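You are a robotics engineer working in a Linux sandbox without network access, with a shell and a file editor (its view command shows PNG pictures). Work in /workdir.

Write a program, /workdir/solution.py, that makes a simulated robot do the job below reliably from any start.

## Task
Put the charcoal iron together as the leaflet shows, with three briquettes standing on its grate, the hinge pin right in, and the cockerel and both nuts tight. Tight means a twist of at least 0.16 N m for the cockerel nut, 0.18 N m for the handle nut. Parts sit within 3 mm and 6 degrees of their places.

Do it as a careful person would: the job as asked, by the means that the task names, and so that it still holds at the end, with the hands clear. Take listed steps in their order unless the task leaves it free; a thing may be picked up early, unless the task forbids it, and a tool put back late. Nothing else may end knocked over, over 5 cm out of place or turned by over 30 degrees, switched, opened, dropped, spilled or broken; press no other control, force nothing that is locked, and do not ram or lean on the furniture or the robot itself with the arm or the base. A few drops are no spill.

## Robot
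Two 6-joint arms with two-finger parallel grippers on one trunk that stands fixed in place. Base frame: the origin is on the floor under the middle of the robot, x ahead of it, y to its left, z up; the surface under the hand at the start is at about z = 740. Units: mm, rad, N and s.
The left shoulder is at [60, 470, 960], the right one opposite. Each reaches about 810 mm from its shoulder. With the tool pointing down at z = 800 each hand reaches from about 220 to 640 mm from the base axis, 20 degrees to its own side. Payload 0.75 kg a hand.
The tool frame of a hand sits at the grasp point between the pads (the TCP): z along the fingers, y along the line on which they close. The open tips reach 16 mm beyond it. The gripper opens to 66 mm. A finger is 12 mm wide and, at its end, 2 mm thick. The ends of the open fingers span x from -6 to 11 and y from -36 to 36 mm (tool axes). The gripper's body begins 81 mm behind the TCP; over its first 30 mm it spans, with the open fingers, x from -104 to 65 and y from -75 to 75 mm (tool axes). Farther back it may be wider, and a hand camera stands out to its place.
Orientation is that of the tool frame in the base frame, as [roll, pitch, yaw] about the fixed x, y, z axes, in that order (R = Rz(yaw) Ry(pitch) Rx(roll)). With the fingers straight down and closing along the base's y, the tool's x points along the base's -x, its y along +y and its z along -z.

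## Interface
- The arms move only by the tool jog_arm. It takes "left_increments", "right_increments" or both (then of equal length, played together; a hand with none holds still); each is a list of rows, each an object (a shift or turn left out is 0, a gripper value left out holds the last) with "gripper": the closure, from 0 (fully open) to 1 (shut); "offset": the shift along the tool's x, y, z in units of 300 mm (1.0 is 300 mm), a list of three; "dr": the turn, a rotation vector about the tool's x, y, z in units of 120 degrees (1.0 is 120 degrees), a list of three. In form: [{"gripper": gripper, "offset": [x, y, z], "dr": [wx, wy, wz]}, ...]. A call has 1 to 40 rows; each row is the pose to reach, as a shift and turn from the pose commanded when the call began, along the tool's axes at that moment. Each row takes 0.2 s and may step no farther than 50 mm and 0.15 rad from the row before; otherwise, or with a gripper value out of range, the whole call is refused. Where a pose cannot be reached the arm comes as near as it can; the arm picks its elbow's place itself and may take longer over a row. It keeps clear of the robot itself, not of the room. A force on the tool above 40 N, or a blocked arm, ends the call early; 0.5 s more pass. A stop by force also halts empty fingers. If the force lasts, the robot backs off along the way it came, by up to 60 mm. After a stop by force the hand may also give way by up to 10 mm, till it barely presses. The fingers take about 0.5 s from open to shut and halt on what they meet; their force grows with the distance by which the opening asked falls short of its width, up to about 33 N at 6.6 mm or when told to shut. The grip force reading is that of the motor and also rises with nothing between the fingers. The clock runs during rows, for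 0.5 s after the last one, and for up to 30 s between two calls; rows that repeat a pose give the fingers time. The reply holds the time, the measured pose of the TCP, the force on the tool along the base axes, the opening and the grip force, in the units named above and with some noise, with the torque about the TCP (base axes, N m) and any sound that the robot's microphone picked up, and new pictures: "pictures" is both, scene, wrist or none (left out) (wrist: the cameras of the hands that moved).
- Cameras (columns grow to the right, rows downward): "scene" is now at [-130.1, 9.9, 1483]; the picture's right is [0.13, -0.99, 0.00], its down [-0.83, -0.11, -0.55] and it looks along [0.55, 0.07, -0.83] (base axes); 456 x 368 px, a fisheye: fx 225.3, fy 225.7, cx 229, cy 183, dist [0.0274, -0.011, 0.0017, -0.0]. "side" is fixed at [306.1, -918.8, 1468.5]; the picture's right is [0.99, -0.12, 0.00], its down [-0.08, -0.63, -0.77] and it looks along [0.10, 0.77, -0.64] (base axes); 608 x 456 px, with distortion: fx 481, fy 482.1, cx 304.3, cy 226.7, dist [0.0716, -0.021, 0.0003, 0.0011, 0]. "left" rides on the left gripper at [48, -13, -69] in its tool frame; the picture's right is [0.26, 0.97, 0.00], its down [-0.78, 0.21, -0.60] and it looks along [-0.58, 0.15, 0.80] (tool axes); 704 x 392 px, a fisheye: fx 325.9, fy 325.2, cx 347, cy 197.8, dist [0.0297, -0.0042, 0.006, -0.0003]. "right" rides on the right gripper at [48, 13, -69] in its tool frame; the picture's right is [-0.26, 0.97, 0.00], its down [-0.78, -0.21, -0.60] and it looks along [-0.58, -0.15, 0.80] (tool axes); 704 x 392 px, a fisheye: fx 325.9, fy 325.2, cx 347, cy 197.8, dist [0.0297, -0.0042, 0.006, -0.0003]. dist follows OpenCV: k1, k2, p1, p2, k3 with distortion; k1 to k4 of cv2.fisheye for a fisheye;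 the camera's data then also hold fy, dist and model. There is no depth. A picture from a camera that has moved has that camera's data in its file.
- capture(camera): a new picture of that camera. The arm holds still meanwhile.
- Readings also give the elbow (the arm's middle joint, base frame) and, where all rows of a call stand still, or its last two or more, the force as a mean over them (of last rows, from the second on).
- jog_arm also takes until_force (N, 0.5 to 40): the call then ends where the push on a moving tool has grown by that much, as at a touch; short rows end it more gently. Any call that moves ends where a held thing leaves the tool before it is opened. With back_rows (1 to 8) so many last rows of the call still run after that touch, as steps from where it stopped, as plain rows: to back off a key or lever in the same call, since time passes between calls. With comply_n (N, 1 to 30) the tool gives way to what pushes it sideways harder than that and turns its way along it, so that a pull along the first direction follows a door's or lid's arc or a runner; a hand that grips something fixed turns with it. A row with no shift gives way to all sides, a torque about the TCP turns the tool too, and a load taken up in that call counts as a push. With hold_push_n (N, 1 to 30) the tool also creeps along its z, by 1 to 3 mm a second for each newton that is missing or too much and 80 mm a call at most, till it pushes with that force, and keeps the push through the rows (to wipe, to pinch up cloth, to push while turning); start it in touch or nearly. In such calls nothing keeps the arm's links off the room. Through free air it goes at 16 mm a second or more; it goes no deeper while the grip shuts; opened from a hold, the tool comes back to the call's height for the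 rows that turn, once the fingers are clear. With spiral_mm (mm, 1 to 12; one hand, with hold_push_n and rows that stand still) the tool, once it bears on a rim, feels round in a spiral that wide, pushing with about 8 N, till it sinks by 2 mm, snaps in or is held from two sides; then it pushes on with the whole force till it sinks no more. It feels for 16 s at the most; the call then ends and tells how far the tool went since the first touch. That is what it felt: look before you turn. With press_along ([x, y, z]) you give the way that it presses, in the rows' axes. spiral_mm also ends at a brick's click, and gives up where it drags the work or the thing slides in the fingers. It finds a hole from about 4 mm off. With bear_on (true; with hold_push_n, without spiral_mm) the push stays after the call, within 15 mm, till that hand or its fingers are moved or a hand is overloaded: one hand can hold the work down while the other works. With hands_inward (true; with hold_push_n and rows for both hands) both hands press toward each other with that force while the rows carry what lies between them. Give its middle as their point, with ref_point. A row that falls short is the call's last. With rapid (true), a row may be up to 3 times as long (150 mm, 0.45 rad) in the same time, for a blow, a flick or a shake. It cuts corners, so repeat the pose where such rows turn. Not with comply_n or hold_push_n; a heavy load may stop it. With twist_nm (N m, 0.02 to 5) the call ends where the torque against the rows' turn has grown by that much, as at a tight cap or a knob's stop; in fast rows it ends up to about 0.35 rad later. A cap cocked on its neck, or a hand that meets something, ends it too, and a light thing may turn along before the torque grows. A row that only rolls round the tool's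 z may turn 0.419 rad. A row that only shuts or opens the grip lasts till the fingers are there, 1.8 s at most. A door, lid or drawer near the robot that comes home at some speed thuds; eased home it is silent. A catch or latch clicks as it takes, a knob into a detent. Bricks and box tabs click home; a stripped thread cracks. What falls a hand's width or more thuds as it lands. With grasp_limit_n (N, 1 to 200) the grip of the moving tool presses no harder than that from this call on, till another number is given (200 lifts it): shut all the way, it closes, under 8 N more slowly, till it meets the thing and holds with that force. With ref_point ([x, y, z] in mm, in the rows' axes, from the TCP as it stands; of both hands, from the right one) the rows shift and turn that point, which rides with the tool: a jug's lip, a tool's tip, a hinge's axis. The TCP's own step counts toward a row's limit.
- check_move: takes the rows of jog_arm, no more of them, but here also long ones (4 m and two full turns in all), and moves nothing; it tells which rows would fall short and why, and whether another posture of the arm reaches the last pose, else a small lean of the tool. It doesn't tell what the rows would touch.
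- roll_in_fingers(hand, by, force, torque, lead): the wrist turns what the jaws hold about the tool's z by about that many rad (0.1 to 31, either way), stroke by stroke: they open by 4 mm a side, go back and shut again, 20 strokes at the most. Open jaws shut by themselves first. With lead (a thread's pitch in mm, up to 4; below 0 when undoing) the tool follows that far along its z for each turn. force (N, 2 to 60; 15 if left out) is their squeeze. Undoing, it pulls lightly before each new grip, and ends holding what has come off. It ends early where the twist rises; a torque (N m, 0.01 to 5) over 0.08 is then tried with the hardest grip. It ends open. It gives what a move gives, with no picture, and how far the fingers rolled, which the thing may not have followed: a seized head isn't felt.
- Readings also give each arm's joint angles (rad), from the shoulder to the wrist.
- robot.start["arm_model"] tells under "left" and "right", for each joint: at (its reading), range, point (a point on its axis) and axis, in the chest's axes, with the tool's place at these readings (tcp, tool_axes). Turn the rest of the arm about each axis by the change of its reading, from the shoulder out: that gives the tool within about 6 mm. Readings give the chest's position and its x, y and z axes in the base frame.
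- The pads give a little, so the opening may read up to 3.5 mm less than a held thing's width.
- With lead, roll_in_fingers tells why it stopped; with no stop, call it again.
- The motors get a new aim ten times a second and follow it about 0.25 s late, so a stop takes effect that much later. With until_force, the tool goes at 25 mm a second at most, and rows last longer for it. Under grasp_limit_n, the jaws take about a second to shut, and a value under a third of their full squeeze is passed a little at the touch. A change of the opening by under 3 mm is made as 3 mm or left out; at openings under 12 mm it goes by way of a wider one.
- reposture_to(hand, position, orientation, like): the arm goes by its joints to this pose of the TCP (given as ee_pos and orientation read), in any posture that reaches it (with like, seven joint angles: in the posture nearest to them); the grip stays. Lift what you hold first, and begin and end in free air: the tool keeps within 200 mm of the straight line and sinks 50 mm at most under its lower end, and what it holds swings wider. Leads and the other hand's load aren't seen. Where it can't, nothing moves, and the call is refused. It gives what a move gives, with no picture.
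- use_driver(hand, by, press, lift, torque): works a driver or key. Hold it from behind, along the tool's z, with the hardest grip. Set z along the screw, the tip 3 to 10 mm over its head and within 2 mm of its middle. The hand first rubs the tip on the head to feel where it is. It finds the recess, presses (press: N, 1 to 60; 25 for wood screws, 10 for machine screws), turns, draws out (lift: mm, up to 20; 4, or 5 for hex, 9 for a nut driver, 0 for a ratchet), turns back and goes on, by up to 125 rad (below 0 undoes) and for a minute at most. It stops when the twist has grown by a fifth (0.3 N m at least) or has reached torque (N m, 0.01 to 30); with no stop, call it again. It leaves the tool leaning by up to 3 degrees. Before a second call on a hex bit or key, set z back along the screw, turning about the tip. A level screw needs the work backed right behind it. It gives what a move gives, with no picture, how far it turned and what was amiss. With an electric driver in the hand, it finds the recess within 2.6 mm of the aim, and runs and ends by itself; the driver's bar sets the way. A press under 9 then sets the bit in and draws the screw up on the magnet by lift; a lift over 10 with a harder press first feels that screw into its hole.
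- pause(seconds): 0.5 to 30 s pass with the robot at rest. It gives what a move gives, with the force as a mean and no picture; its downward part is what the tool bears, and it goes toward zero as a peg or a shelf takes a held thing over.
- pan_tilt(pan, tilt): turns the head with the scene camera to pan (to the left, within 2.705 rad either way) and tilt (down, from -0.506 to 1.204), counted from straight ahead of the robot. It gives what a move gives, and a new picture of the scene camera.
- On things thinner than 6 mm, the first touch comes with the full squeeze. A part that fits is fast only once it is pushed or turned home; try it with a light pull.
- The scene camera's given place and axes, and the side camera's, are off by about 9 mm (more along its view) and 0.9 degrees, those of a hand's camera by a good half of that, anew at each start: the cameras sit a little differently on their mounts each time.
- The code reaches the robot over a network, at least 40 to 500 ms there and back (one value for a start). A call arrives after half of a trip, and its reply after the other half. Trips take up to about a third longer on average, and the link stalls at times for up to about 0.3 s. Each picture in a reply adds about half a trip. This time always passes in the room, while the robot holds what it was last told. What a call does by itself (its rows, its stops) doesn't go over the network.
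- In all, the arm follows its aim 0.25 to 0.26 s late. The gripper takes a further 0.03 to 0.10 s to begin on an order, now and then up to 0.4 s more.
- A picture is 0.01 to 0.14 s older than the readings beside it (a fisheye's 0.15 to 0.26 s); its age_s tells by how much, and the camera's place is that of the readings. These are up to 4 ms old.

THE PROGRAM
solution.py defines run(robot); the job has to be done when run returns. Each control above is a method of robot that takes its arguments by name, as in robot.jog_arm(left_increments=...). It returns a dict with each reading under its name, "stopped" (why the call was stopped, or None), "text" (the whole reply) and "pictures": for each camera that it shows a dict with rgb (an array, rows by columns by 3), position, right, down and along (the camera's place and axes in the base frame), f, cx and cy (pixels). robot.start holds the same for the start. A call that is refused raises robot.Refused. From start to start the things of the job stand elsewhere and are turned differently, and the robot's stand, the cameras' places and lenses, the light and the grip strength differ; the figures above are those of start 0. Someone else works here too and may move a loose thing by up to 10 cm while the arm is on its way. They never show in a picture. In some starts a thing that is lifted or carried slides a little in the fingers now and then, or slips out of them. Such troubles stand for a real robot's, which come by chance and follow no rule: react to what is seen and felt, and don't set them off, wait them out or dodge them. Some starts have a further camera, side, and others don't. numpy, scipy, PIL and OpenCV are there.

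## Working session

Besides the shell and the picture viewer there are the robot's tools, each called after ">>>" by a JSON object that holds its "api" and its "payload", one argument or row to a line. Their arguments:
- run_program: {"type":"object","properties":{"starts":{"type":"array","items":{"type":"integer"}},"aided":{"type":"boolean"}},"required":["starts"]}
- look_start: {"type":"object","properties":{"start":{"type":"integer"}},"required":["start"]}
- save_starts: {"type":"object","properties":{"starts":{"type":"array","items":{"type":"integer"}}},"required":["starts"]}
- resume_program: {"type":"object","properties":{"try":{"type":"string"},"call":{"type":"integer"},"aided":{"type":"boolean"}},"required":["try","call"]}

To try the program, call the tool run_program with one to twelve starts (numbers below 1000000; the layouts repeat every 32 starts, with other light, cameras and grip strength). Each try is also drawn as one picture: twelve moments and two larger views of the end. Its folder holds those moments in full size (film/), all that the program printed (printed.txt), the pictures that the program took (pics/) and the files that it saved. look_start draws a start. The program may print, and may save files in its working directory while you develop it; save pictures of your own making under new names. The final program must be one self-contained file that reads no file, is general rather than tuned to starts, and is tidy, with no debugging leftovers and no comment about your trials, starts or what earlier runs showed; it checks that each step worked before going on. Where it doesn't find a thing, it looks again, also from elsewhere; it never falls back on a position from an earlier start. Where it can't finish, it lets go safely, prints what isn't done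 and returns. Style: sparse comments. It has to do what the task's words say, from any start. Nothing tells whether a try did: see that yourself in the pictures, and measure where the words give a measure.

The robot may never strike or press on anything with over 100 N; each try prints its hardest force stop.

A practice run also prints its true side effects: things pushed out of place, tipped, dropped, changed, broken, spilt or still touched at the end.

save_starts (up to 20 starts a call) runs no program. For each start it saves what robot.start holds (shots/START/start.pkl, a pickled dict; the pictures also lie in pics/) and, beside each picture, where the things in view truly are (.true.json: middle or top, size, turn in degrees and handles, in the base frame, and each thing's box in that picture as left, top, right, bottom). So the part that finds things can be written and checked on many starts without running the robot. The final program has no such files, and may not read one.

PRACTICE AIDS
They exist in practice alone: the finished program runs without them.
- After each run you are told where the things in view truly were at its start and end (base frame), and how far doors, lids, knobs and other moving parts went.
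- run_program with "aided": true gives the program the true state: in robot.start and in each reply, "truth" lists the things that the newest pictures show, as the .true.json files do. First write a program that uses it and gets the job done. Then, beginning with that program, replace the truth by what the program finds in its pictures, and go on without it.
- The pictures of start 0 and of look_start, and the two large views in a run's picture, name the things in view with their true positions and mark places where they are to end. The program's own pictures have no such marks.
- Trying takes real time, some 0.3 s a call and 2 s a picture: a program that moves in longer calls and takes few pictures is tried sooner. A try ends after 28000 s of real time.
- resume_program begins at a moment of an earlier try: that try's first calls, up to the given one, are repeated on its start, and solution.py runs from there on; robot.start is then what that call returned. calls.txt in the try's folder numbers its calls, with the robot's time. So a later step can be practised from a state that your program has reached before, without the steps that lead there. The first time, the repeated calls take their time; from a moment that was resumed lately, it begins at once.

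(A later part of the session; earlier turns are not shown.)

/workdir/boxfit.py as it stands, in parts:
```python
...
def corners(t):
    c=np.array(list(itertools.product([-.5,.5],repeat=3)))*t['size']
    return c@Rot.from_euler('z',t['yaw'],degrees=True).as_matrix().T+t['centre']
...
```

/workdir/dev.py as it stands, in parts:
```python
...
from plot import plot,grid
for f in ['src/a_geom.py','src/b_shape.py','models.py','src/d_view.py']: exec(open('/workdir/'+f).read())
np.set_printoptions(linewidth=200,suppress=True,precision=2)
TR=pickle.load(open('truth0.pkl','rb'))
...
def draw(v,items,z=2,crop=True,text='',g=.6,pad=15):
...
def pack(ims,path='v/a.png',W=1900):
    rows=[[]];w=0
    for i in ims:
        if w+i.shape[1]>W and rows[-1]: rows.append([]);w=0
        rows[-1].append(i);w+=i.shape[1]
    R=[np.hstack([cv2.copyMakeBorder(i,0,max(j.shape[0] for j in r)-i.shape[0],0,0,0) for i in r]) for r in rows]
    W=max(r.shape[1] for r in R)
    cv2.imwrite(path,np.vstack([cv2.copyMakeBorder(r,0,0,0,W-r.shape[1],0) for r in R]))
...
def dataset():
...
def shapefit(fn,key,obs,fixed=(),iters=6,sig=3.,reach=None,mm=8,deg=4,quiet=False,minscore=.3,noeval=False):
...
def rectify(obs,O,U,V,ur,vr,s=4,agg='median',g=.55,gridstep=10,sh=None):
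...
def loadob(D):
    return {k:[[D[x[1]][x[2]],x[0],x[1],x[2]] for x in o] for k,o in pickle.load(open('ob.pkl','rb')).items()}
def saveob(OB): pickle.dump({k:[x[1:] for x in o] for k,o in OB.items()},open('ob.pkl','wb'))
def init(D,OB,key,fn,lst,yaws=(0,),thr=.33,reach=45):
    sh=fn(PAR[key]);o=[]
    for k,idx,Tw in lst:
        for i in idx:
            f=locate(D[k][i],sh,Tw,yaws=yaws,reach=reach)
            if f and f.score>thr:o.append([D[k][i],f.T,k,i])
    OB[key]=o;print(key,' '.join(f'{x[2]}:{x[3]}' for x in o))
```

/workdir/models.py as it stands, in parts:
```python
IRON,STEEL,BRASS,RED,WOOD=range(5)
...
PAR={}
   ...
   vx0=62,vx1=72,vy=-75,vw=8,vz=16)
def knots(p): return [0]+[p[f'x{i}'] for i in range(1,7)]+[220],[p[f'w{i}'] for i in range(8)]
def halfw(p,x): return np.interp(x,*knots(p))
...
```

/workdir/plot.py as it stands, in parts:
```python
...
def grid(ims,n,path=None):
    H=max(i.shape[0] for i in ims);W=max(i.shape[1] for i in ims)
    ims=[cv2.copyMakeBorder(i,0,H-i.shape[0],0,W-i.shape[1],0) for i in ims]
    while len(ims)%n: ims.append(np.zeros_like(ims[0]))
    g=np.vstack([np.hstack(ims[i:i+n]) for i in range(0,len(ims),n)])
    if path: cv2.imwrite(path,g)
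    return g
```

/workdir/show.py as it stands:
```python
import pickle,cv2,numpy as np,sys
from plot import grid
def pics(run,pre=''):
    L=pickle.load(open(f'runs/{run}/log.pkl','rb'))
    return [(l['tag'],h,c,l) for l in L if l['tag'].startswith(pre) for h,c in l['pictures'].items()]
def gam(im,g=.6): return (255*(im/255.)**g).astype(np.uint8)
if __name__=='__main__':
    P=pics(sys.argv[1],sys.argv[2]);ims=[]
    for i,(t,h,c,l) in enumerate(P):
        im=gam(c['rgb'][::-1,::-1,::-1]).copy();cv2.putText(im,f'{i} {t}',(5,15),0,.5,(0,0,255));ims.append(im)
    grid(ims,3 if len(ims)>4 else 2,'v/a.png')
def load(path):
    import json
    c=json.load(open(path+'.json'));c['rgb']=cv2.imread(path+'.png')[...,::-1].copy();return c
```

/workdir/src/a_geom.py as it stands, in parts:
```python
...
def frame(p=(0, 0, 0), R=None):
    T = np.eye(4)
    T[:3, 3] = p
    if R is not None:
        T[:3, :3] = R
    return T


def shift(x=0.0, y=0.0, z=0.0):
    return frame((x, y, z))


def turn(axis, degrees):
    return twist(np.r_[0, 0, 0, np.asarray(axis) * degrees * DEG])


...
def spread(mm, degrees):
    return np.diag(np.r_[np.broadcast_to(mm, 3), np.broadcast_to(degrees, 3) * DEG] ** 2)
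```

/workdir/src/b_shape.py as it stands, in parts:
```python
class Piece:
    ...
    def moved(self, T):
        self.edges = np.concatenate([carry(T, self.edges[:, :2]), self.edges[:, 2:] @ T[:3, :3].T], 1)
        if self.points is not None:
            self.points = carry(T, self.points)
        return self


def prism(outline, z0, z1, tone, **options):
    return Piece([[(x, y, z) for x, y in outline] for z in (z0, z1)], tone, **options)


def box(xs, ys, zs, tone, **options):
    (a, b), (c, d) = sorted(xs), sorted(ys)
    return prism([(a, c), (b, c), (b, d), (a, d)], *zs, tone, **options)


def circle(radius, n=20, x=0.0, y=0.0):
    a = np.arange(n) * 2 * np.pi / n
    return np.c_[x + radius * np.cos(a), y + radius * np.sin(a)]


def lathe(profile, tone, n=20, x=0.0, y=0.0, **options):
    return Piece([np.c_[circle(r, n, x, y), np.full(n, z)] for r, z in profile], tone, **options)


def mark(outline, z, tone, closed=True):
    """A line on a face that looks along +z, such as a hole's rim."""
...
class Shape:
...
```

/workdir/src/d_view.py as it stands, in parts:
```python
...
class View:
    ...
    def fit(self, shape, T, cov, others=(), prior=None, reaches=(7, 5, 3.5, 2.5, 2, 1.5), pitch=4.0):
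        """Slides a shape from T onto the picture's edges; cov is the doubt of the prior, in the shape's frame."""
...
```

```bash
cd /workdir && cat > t1.py <<'E'
exec(open('dev.py').read())
D=dataset()
for k in ('3r','7r'):
    ims=[]
    for i,v in enumerate(D[k]):
        im=cv2.resize(gam(v.rgb[::-1,::-1,::-1]),None,fx=.45,fy=.45,interpolation=cv2.INTER_AREA);cv2.putText(im,f'{k} {i}',(5,15),0,.5,(0,0,255));ims.append(im)
    grid(ims,6,f'v/{k}.png');print(k,len(ims))
for t in TR[7]: print(t)
E
python3 t1.py
```

```text
3r 33
7r 20
{'name': 'charcoal iron body', 'centre': [482.0, 10.0, 787.0], 'size': [242.0, 108.0, 95.0], 'yaw': 83.0, 'tilt': 0, 'foot_top_z': [740.0, 835.0], 'box': [273, 162, 377, 244]}
{'name': 'air shutter', 'centre': [648.0, -487.0, 746.0], 'size': [12.0, 42.0, 46.0], 'yaw': 175.0, 'tilt': 90, 'foot_top_z': [740.0, 752.0], 'box': [440, 46, 465, 69]}
{'name': 'fire grate', 'centre': [432.0, 318.0, 768.0], 'size': [160.0, 97.0, 56.0], 'yaw': -96.0, 'tilt': 0, 'foot_top_z': [740.0, 796.0], 'box': [157, 281, 232, 346]}
{'name': 'charcoal briquette', 'centre': [679.0, 353.0, 762.0], 'size': [33.0, 38.0, 44.0], 'yaw': 157.0, 'tilt': 0, 'foot_top_z': [740.0, 784.0], 'box': [116, 209, 141, 232]}
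{'name': 'charcoal briquette', 'centre': [540.0, 177.0, 762.0], 'size': [33.0, 38.0, 44.0], 'yaw': -125.0, 'tilt': 0, 'foot_top_z': [740.0, 784.0], 'box': [223, 219, 242, 243]}
{'name': 'charcoal briquette', 'centre': [559.0, 295.0, 762.0], 'size': [33.0, 38.0, 44.0], 'yaw': 96.0, 'tilt': 0, 'foot_top_z': [740.0, 784.0], 'box': [168, 241, 190, 263]}
{'name': 'iron lid', 'centre': [298.0, 313.0, 792.0], 'size': [241.0, 108.0, 103.0], 'yaw': 87.0, 'tilt': 0, 'foot_top_z': [740.0, 843.0], 'box': [180, 322, 296, 401]}
{'name': 'hinge pin', 'centre': [431.0, -370.0, 756.0], 'size': [16.0, 16.0, 104.0], 'yaw': -90.0, 'tilt': 90, 'foot_top_z': [748.0, 764.0]}
{'name': 'heat shield', 'centre': [589.0, -263.0, 759.0], 'size': [148.0, 54.0, 2.0], 'yaw': -103.0, 'tilt': 0, 'foot_top_z': [758.0, 760.0], 'box': [358, 100, 423, 135]}
{'name': 'wooden handle', 'centre': [328.0, 75.0, 752.0], 'size': [144.0, 24.0, 24.0], 'yaw': -105.0, 'tilt': 0, 'foot_top_z': [740.0, 764.0], 'box': [292, 275, 362, 307]}
{'name': 'short sleeve', 'centre': [270.0, -261.0, 750.0], 'size': [16.0, 16.0, 20.0], 'yaw': -134.0, 'tilt': 0, 'foot_top_z': [740.0, 760.0], 'box': [469, 228, 479, 237]}
{'name': 'long sleeve', 'centre': [501.0, -306.0, 759.0], 'size': [16.0, 16.0, 38.0], 'yaw': 168.0, 'tilt': 0, 'foot_top_z': [740.0, 778.0]}
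{'name': 'short sleeve', 'centre': [268.0, -25.0, 750.0], 'size': [16.0, 16.0, 20.0], 'yaw': 163.0, 'tilt': 0, 'foot_top_z': [740.0, 760.0], 'box': [379, 285, 388, 295]}
{'name': 'long sleeve', 'centre': [265.0, -149.0, 759.0], 'size': [16.0, 16.0, 38.0], 'yaw': 111.0, 'tilt': 0, 'foot_top_z': [740.0, 778.0], 'box': [428, 253, 440, 265]}
{'name': 'cockerel nut', 'centre': [283.0, -424.0, 749.0], 'size': [41.0, 25.0, 54.0], 'yaw': 7.0, 'tilt': 100, 'foot_top_z': [731.0, 766.0], 'box': [518, 178, 545, 202]}
{'name': 'handle nut', 'centre': [467.0, -462.0, 747.0], 'size': [26.0, 25.0, 15.0], 'yaw': -74.0, 'tilt': 0, 'foot_top_z': [740.0, 755.0], 'box': [486, 111, 499, 124]}
```

View /workdir/v/3r.png

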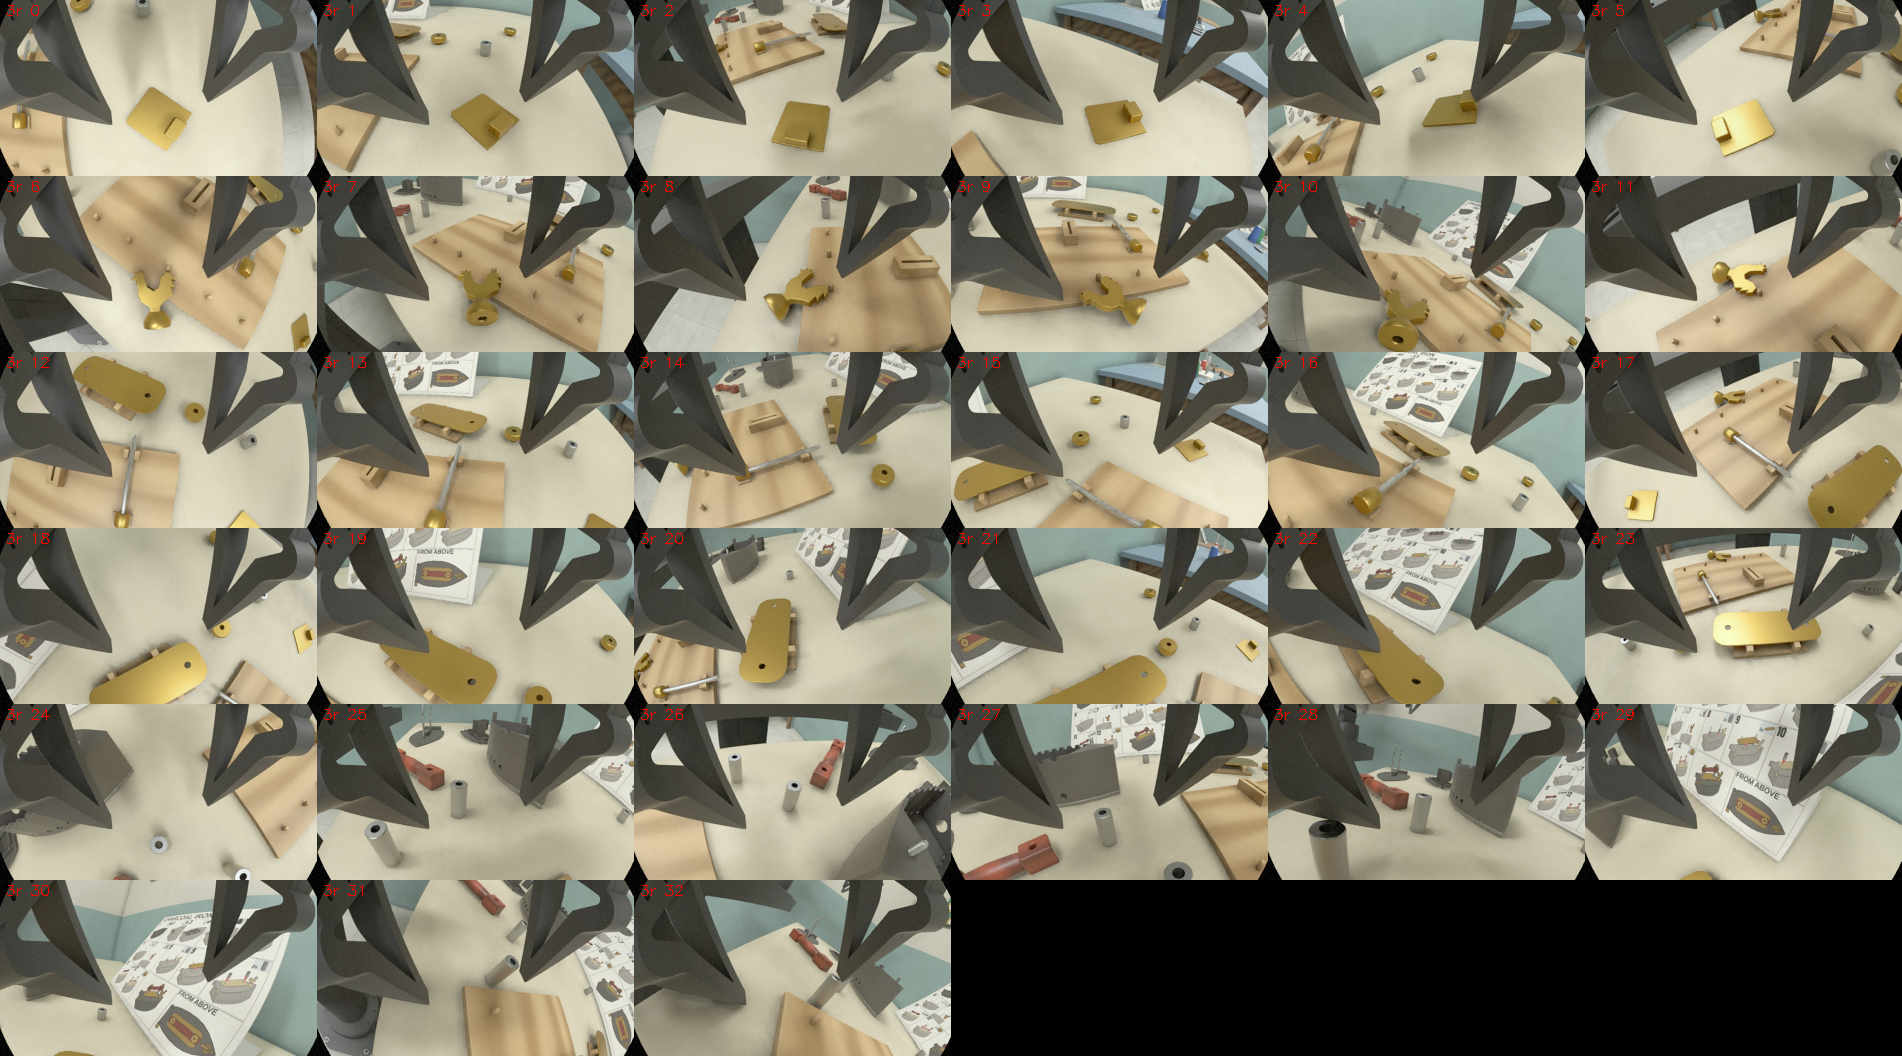

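View /workdir/v/7r.png

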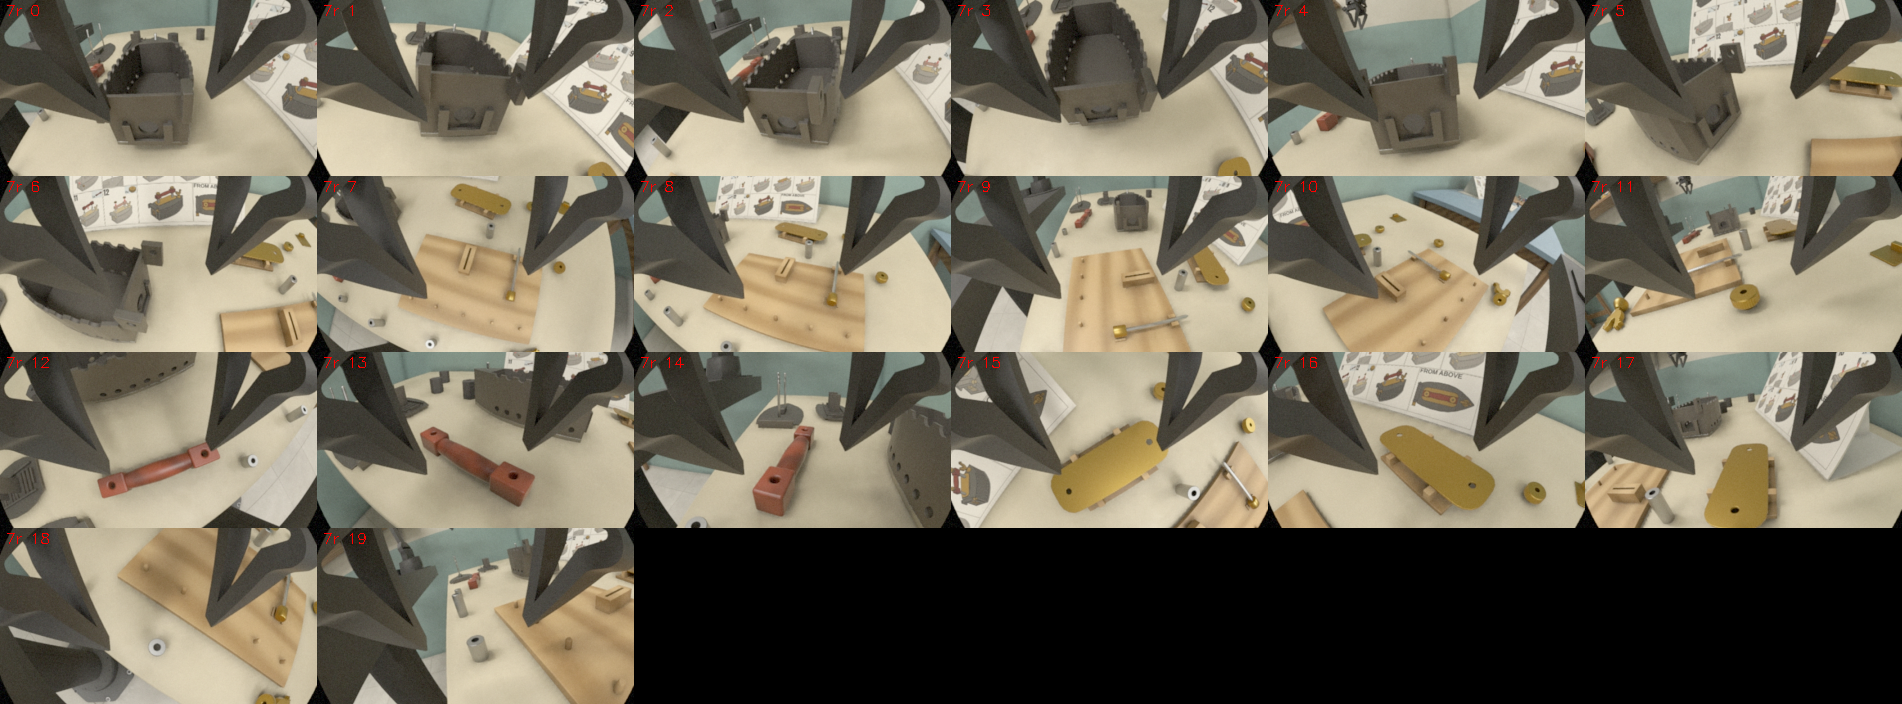

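```bash
cd /workdir && cat > t1.py <<'E'
exec(open('dev.py').read())
D=dataset();OB=loadob(D)
def tp(s,name,k=0):
    t=[t for t in TR[s] if t['name']==name][k];return t
def at(t,z=740,dy=0): return frame(t['centre'][:2]+[z])@turn(Z,t['yaw']+dy)
init(D,OB,'shutter',shutter,[('3r',range(6),at(tp(3,'air shutter'))@shift(-23))],yaws=(0,90,180,270))
init(D,OB,'pin',pin,[('3r',range(12,18),at(tp(3,'hinge pin'),756,90)@turn(Y,90)@shift(z=-52)),('7r',(7,8,9,10),at(tp(7,'hinge pin'),756,90)@turn(Y,90)@shift(z=-52))],thr=.2)
init(D,OB,'shield',shield,[('3r',(12,13,20,23),at(tp(3,'heat shield'),758)),('7r',(7,15,16,17),at(tp(7,'heat shield'),758))])
init(D,OB,'handle',handle,[('7r',(12,13,14),at(tp(7,'wooden handle'))),('3r',(26,),at(tp(3,'wooden handle')))])
init(D,OB,'nut',nut,[('3r',(12,13,14,15,16,21),at(tp(3,'handle nut'))),('7r',(8,9,11),at(tp(7,'handle nut')))])
init(D,OB,'sleeve',sleeve,[('3r',(24,25,26,27,28),at(tp(3,'long sleeve',1))),('7r',(8,9,17),at(tp(7,'long sleeve',0)))])
ims=[]
for key,fn,fx in (('shutter',shutter,('h',)),('pin',pin,('L',)),('shield',shield,('a',)),('handle',handle,('a',)),('nut',nut,('r',)),('sleeve',sleeve,('h',))):
    shapefit(fn,key,OB[key],fixed=fx)
    ims+=[draw(o[0],[(fn(PAR[key]),o[1])],z=3 if key in('nut','sleeve') else 2 if key=='shutter' else 1,text=f'{o[2]}:{o[3]}') for o in OB[key]]
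pack(ims);saveob(OB)
ims=[]
for i in range(6,12):
    im=gam(D['3r'][i].rgb[::-1,::-1,::-1])[160:392,260:500]
    ims.append(cv2.resize(im,None,fx=2.6,fy=2.6,interpolation=cv2.INTER_CUBIC))
grid(ims,3,'v/b.png')
E
python3 t1.py
```

```text
shutter 3r:0 3r:1 3r:2 3r:3 3r:4 3r:5
pin 3r:12 3r:13 3r:14 3r:15 3r:16 3r:17 7r:7 7r:8 7r:9 7r:10
shield 3r:12 3r:13 3r:20 3r:23 7r:7 7r:15 7r:16 7r:17
handle 7r:12 7r:13 7r:14 3r:26
nut 3r:12 3r:13 3r:14 3r:15 3r:16 3r:21 7r:8 7r:11
sleeve 3r:24 3r:25 3r:26 3r:27 3r:28 7r:8 7r:17
shutter w=20.76 t=2.78 c=2.65 ky=8.78 k0=34.31 k1=45.62 kt=12.56
  scores [0.9  0.77 0.81 0.83 0.81 0.82]
pin r=2.44 R=7.95 R0=5.95(0.4) h=16.06 tip=4.86(1.5) rt=1.19(0.6)
  scores [0.6  0.6  0.53 0.55 0.56 0.51 0.48 0.58 0.55 0.54]
shield b=27.00 c=18.26 hx=55.22(0.3) hr=3.59
  scores [0.76 0.79 0.78 0.76 0.81 0.9  0.77 0.78]
handle b=11.50 e=39.53 hx=55.76 hr=4.37 r0=9.39 r1=11.61
  scores [0.78 0.56 0.49 0.74]
nut r0=7.73(0.6) r1=11.73 z0=5.82(0.6) z1=13.42(0.7) ri=3.00(0.3) h=14.76(0.6)
  scores [0.76 0.81 0.85 0.82 0.88 0.85 0.76 0.77]
sleeve r=8.10 ri=3.44
  scores [0.77 0.64 0.68 0.63 0.6  0.61 0.61]
```

View /workdir/v/a.png

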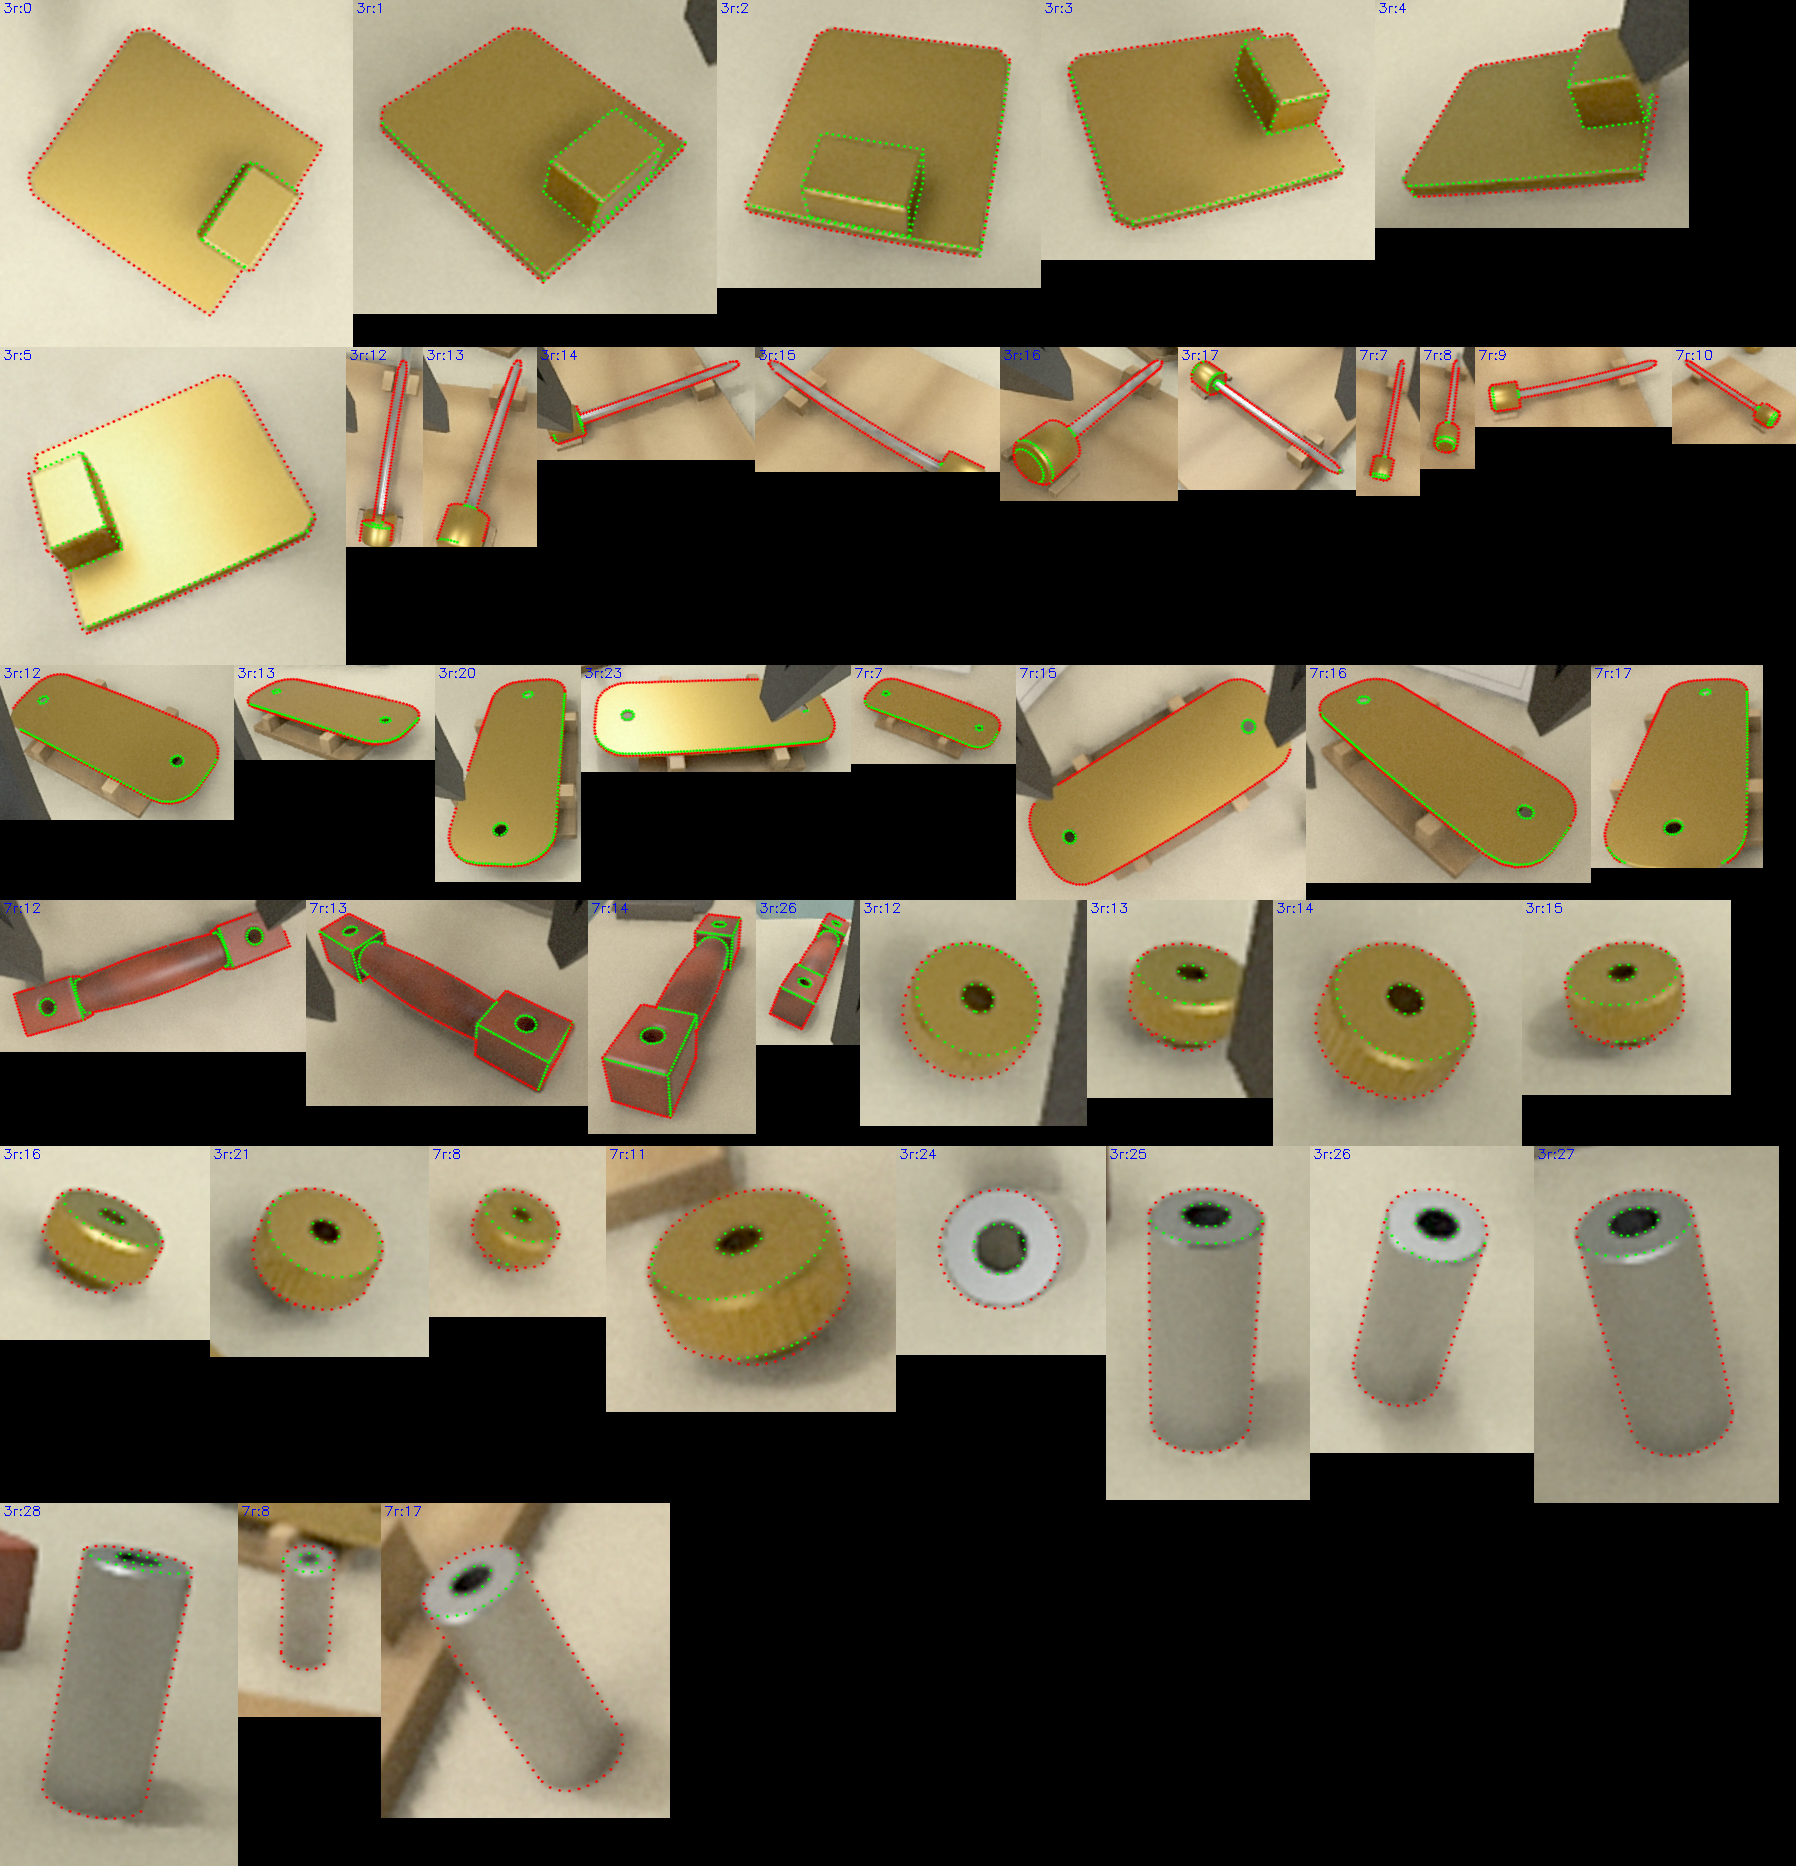

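View /workdir/v/b.png

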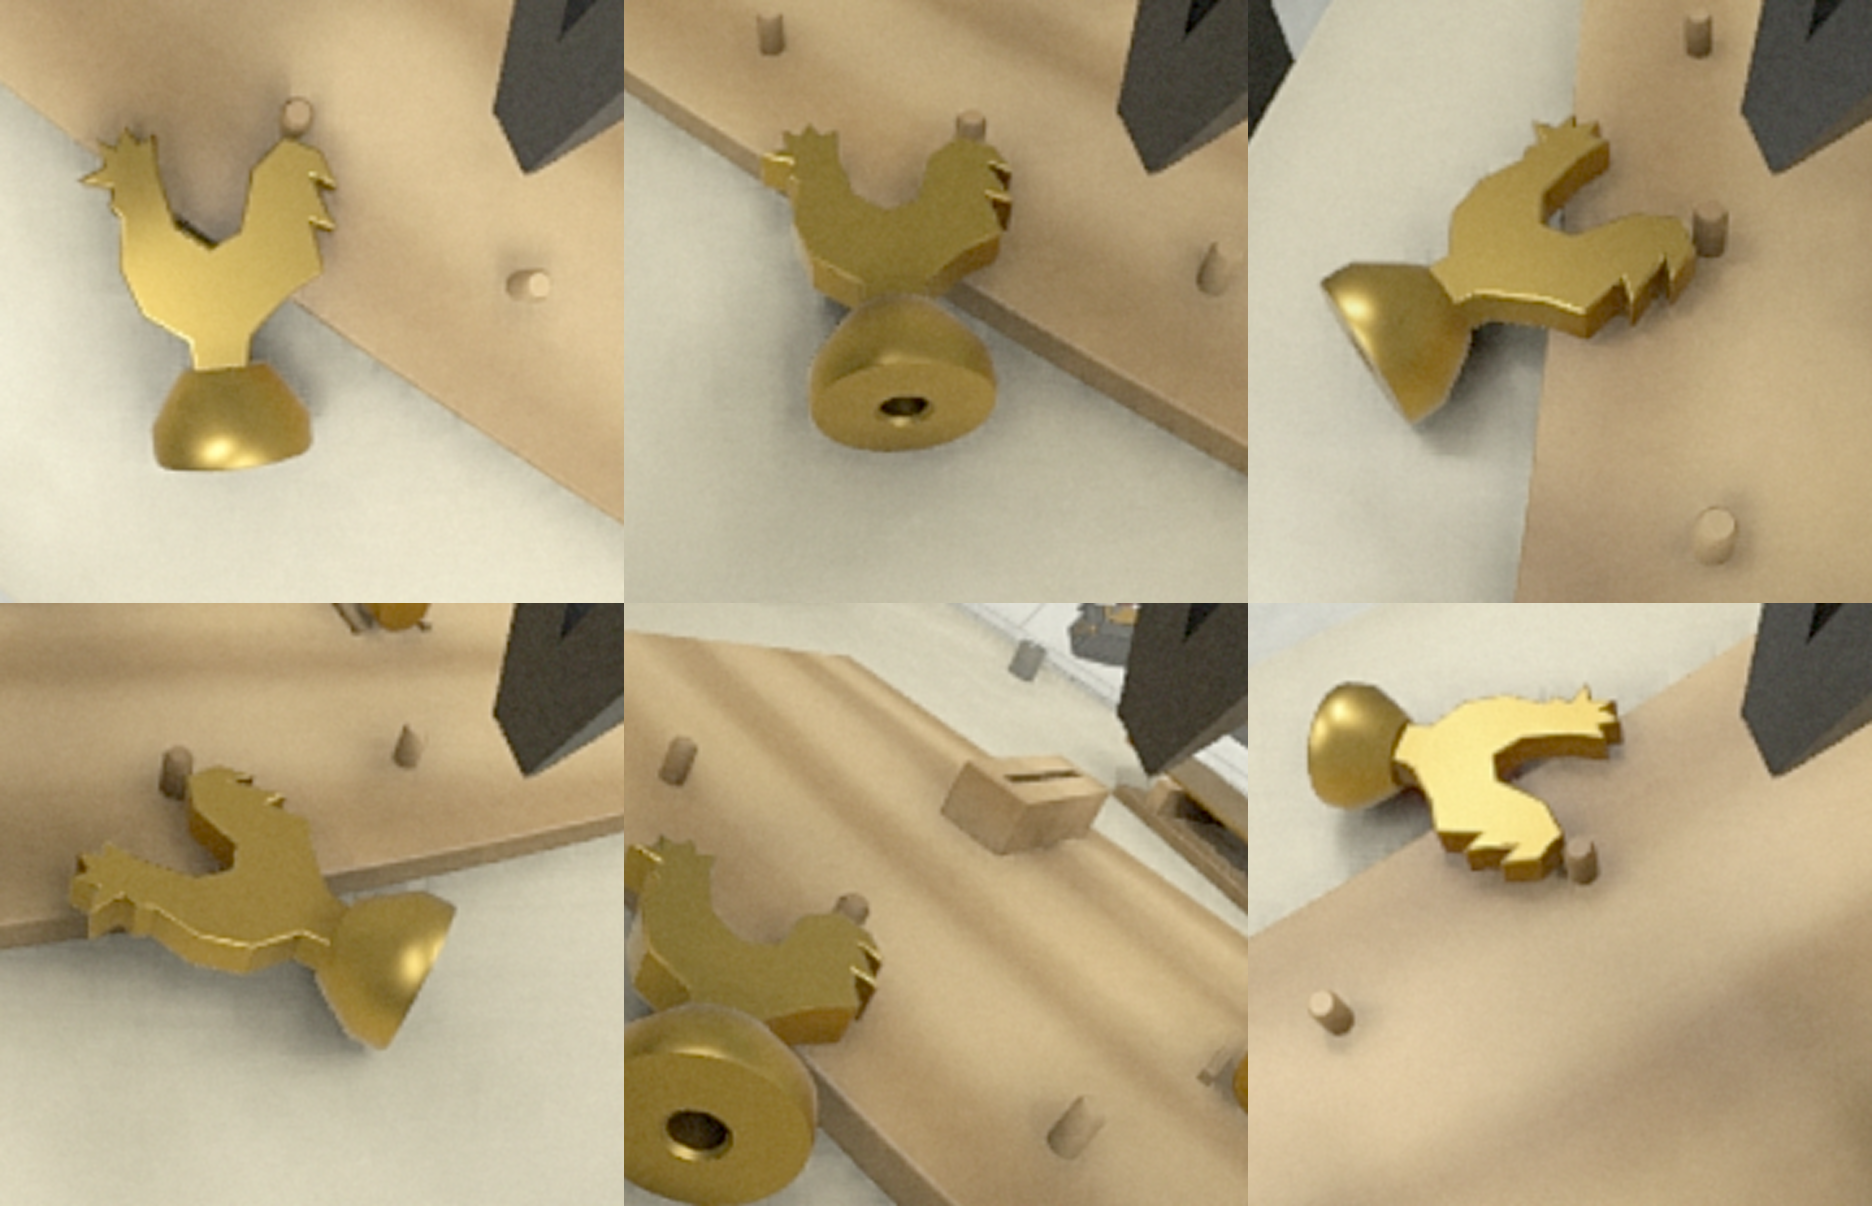

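```bash
cd /workdir && python3 - <<'E'
s=open('models.py').read()
s=s.replace("def knots(p)","""_px=[(196,367),(192,342),(144,316),(122,270),(122,215),(111,207),(112,185),(81,181),(106,165),(97,143),(125,130),(155,134),(160,190),(175,225),(214,250),(244,230),(252,175),(288,140),(322,152),(335,190),(315,180),(335,228),(315,225),(322,272),(250,335),(247,365)][::-1]
PAR['cock']=dict(t=3.5,r0=12.5,r1=12,r2=9.8,r3=6.5,z1=4.5,z2=9.5,z3=14,ri=3,**{f'{c}{i:02d}':v for i,(a,b) in enumerate(_px) for c,v in (('x',(a-221)/6.2),('y',14+(367-b)/6.0))})
PAR['stand']=dict(a=45,b=33,h=6,px=27,pw=4,py0=17,py1=33,pz=18)
def cock(p):
    o=np.array([[p[f'x{i:02d}'],p[f'y{i:02d}']] for i in range(len(_px))]);t=p['t']
    P=[prism(o,-t,t,BRASS,solid=False)]+[prism(o[i],-t,t,BRASS,drawn=False) for i in ([0,1,24,25],[1,2,11,22,23,24],[2,3,5,7,8,9,10,11],[11,12,13,21,22],[13,14,15,16,17,19,21])]
    return Shape([q.moved(turn(X,90)) for q in P]+[lathe([(p['r0'],0),(p['r1'],p['z1']),(p['r2'],p['z2']),(p['r3'],p['z3'])],BRASS),mark(circle(p['ri']),0,BRASS).moved(turn(X,180))])
def stand(p):
    return Shape([box((-p['a'],p['a']),(-p['b'],p['b']),(0,p['h']),WOOD)]+[box((s*p['px']-p['pw'],s*p['px']+p['pw']),(u*p['py0'],u*p['py1']),(p['h'],p['pz']),WOOD) for s in(-1,1) for u in(-1,1)])
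def knots(p)""",1)
open('models.py','w').write(s)
E
cat > t1.py <<'E'
exec(open('dev.py').read())
D=dataset();OB=loadob(D)
def tp(s,name,k=0):
    t=[t for t in TR[s] if t['name']==name][k];return t
def at(t,z=740,dy=0): return frame(t['centre'][:2]+[z])@turn(Z,t['yaw']+dy)
t=tp(3,'cockerel nut')
best=None
for flip in (0,180):
  for dy in (0,180):
    init(D,OB,'cock',cock,[('3r',range(6,12),at(t,752,dy)@turn(X,90)@turn(Z,flip)@shift(z=-27))],thr=.1)
    sc=[o[0].fit(cock(PAR['cock']),o[1],spread(3,2)).score for o in OB['cock']];print(flip,dy,np.array(sc))
    if best is None or sum(sc)>best[0]: best=sum(sc),OB['cock']
OB['cock']=best[1]
shapefit(cock,'cock',OB['cock'],fixed=('r0',),sig=1.5,iters=8)
ims=[draw(o[0],[(cock(PAR['cock']),o[1])],z=4,text=f'{o[2]}:{o[3]}') for o in OB['cock']]
print(cock(PAR['cock']).corners.min(0),cock(PAR['cock']).corners.max(0))
# board and stand rectified through pin / shield poses
sh=[[o[0],o[1]] for o in OB['shield'] if o[2]=='7r']
ims.append(rectify(sh,(0,0,0),X,Y,(-80,80),(-50,50),s=4))
ims.append(rectify(sh,(0,0,-12),X,Y,(-80,80),(-50,50),s=4))
pack(ims);saveob(OB)
E
python3 t1.py
```

```text
cock 3r:6 3r:7 3r:8 3r:9 3r:10 3r:11
0 0 [0.35 0.28 0.37 0.35 0.3  0.38]
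cock 3r:6 3r:7 3r:8 3r:9 3r:10 3r:11
0 180 [0.14 0.12 0.17 0.15 0.18 0.2 ]
cock 3r:6 3r:7 3r:8 3r:9 3r:10 3r:11
180 0 [0.54 0.43 0.55 0.42 0.44 0.63]
cock 3r:6 3r:7 3r:8 3r:9 3r:10 3r:11
180 180 [0.12 0.13 0.18 0.15 0.2  0.15]
cock t=3.46 r1=12.53 r2=10.83(0.4) r3=6.81 z1=4.41(0.7) z2=9.46(0.7) z3=14.86 ri=4.00 x00=3.23(0.4) y00=14.75(0.6) x01=4.38(0.4) y01=20.35(0.4) x02=16.19 y02=29.63(0.3) x03=14.60(0.4) y03=37.19(0.5) x04=18.89(0.3) y04=36.18(0.4) x05=14.93(0.6) y05=44.94(0.6) x06=19.56(0.4) y06=42.98(0.5) x07=17.24(0.5) y07=49.03(0.6) x08=11.08(0.6) y08=51.20(0.5) x09=5.60(0.5) y09=45.54(0.7) x10=3.63(0.6) y10=36.66(0.8) x11=-1.37(0.5) y11=33.64(0.4) x12=-6.99(0.6) y12=37.49(0.7) x13=-9.12(0.4) y13=44.11(1.2) x14=-9.96(0.4) y14=52.95(0.5) x15=-15.18(0.9) y15=53.82(0.5) x16=-19.14(0.4) y16=51.79(0.5) x17=-18.45(0.4) y17=48.03(0.5) x18=-22.43(0.4) y18=45.56(0.4) x19=-17.68(0.5) y19=44.12(0.5) x20=-17.57(0.4) y20=40.94(0.5) x21=-15.74(0.3) y21=39.09(0.6) x22=-15.79 y22=30.51(0.7) x23=-12.34(0.4) y23=23.31(0.5) x24=-5.69(0.3) y24=18.93(0.3) x25=-4.71(0.7) y25=13.86(1.5)
  scores [0.65 0.52 0.62 0.61 0.52 0.69]
[-19.14 -12.53   0.  ] [17.24 12.53 53.82]
```

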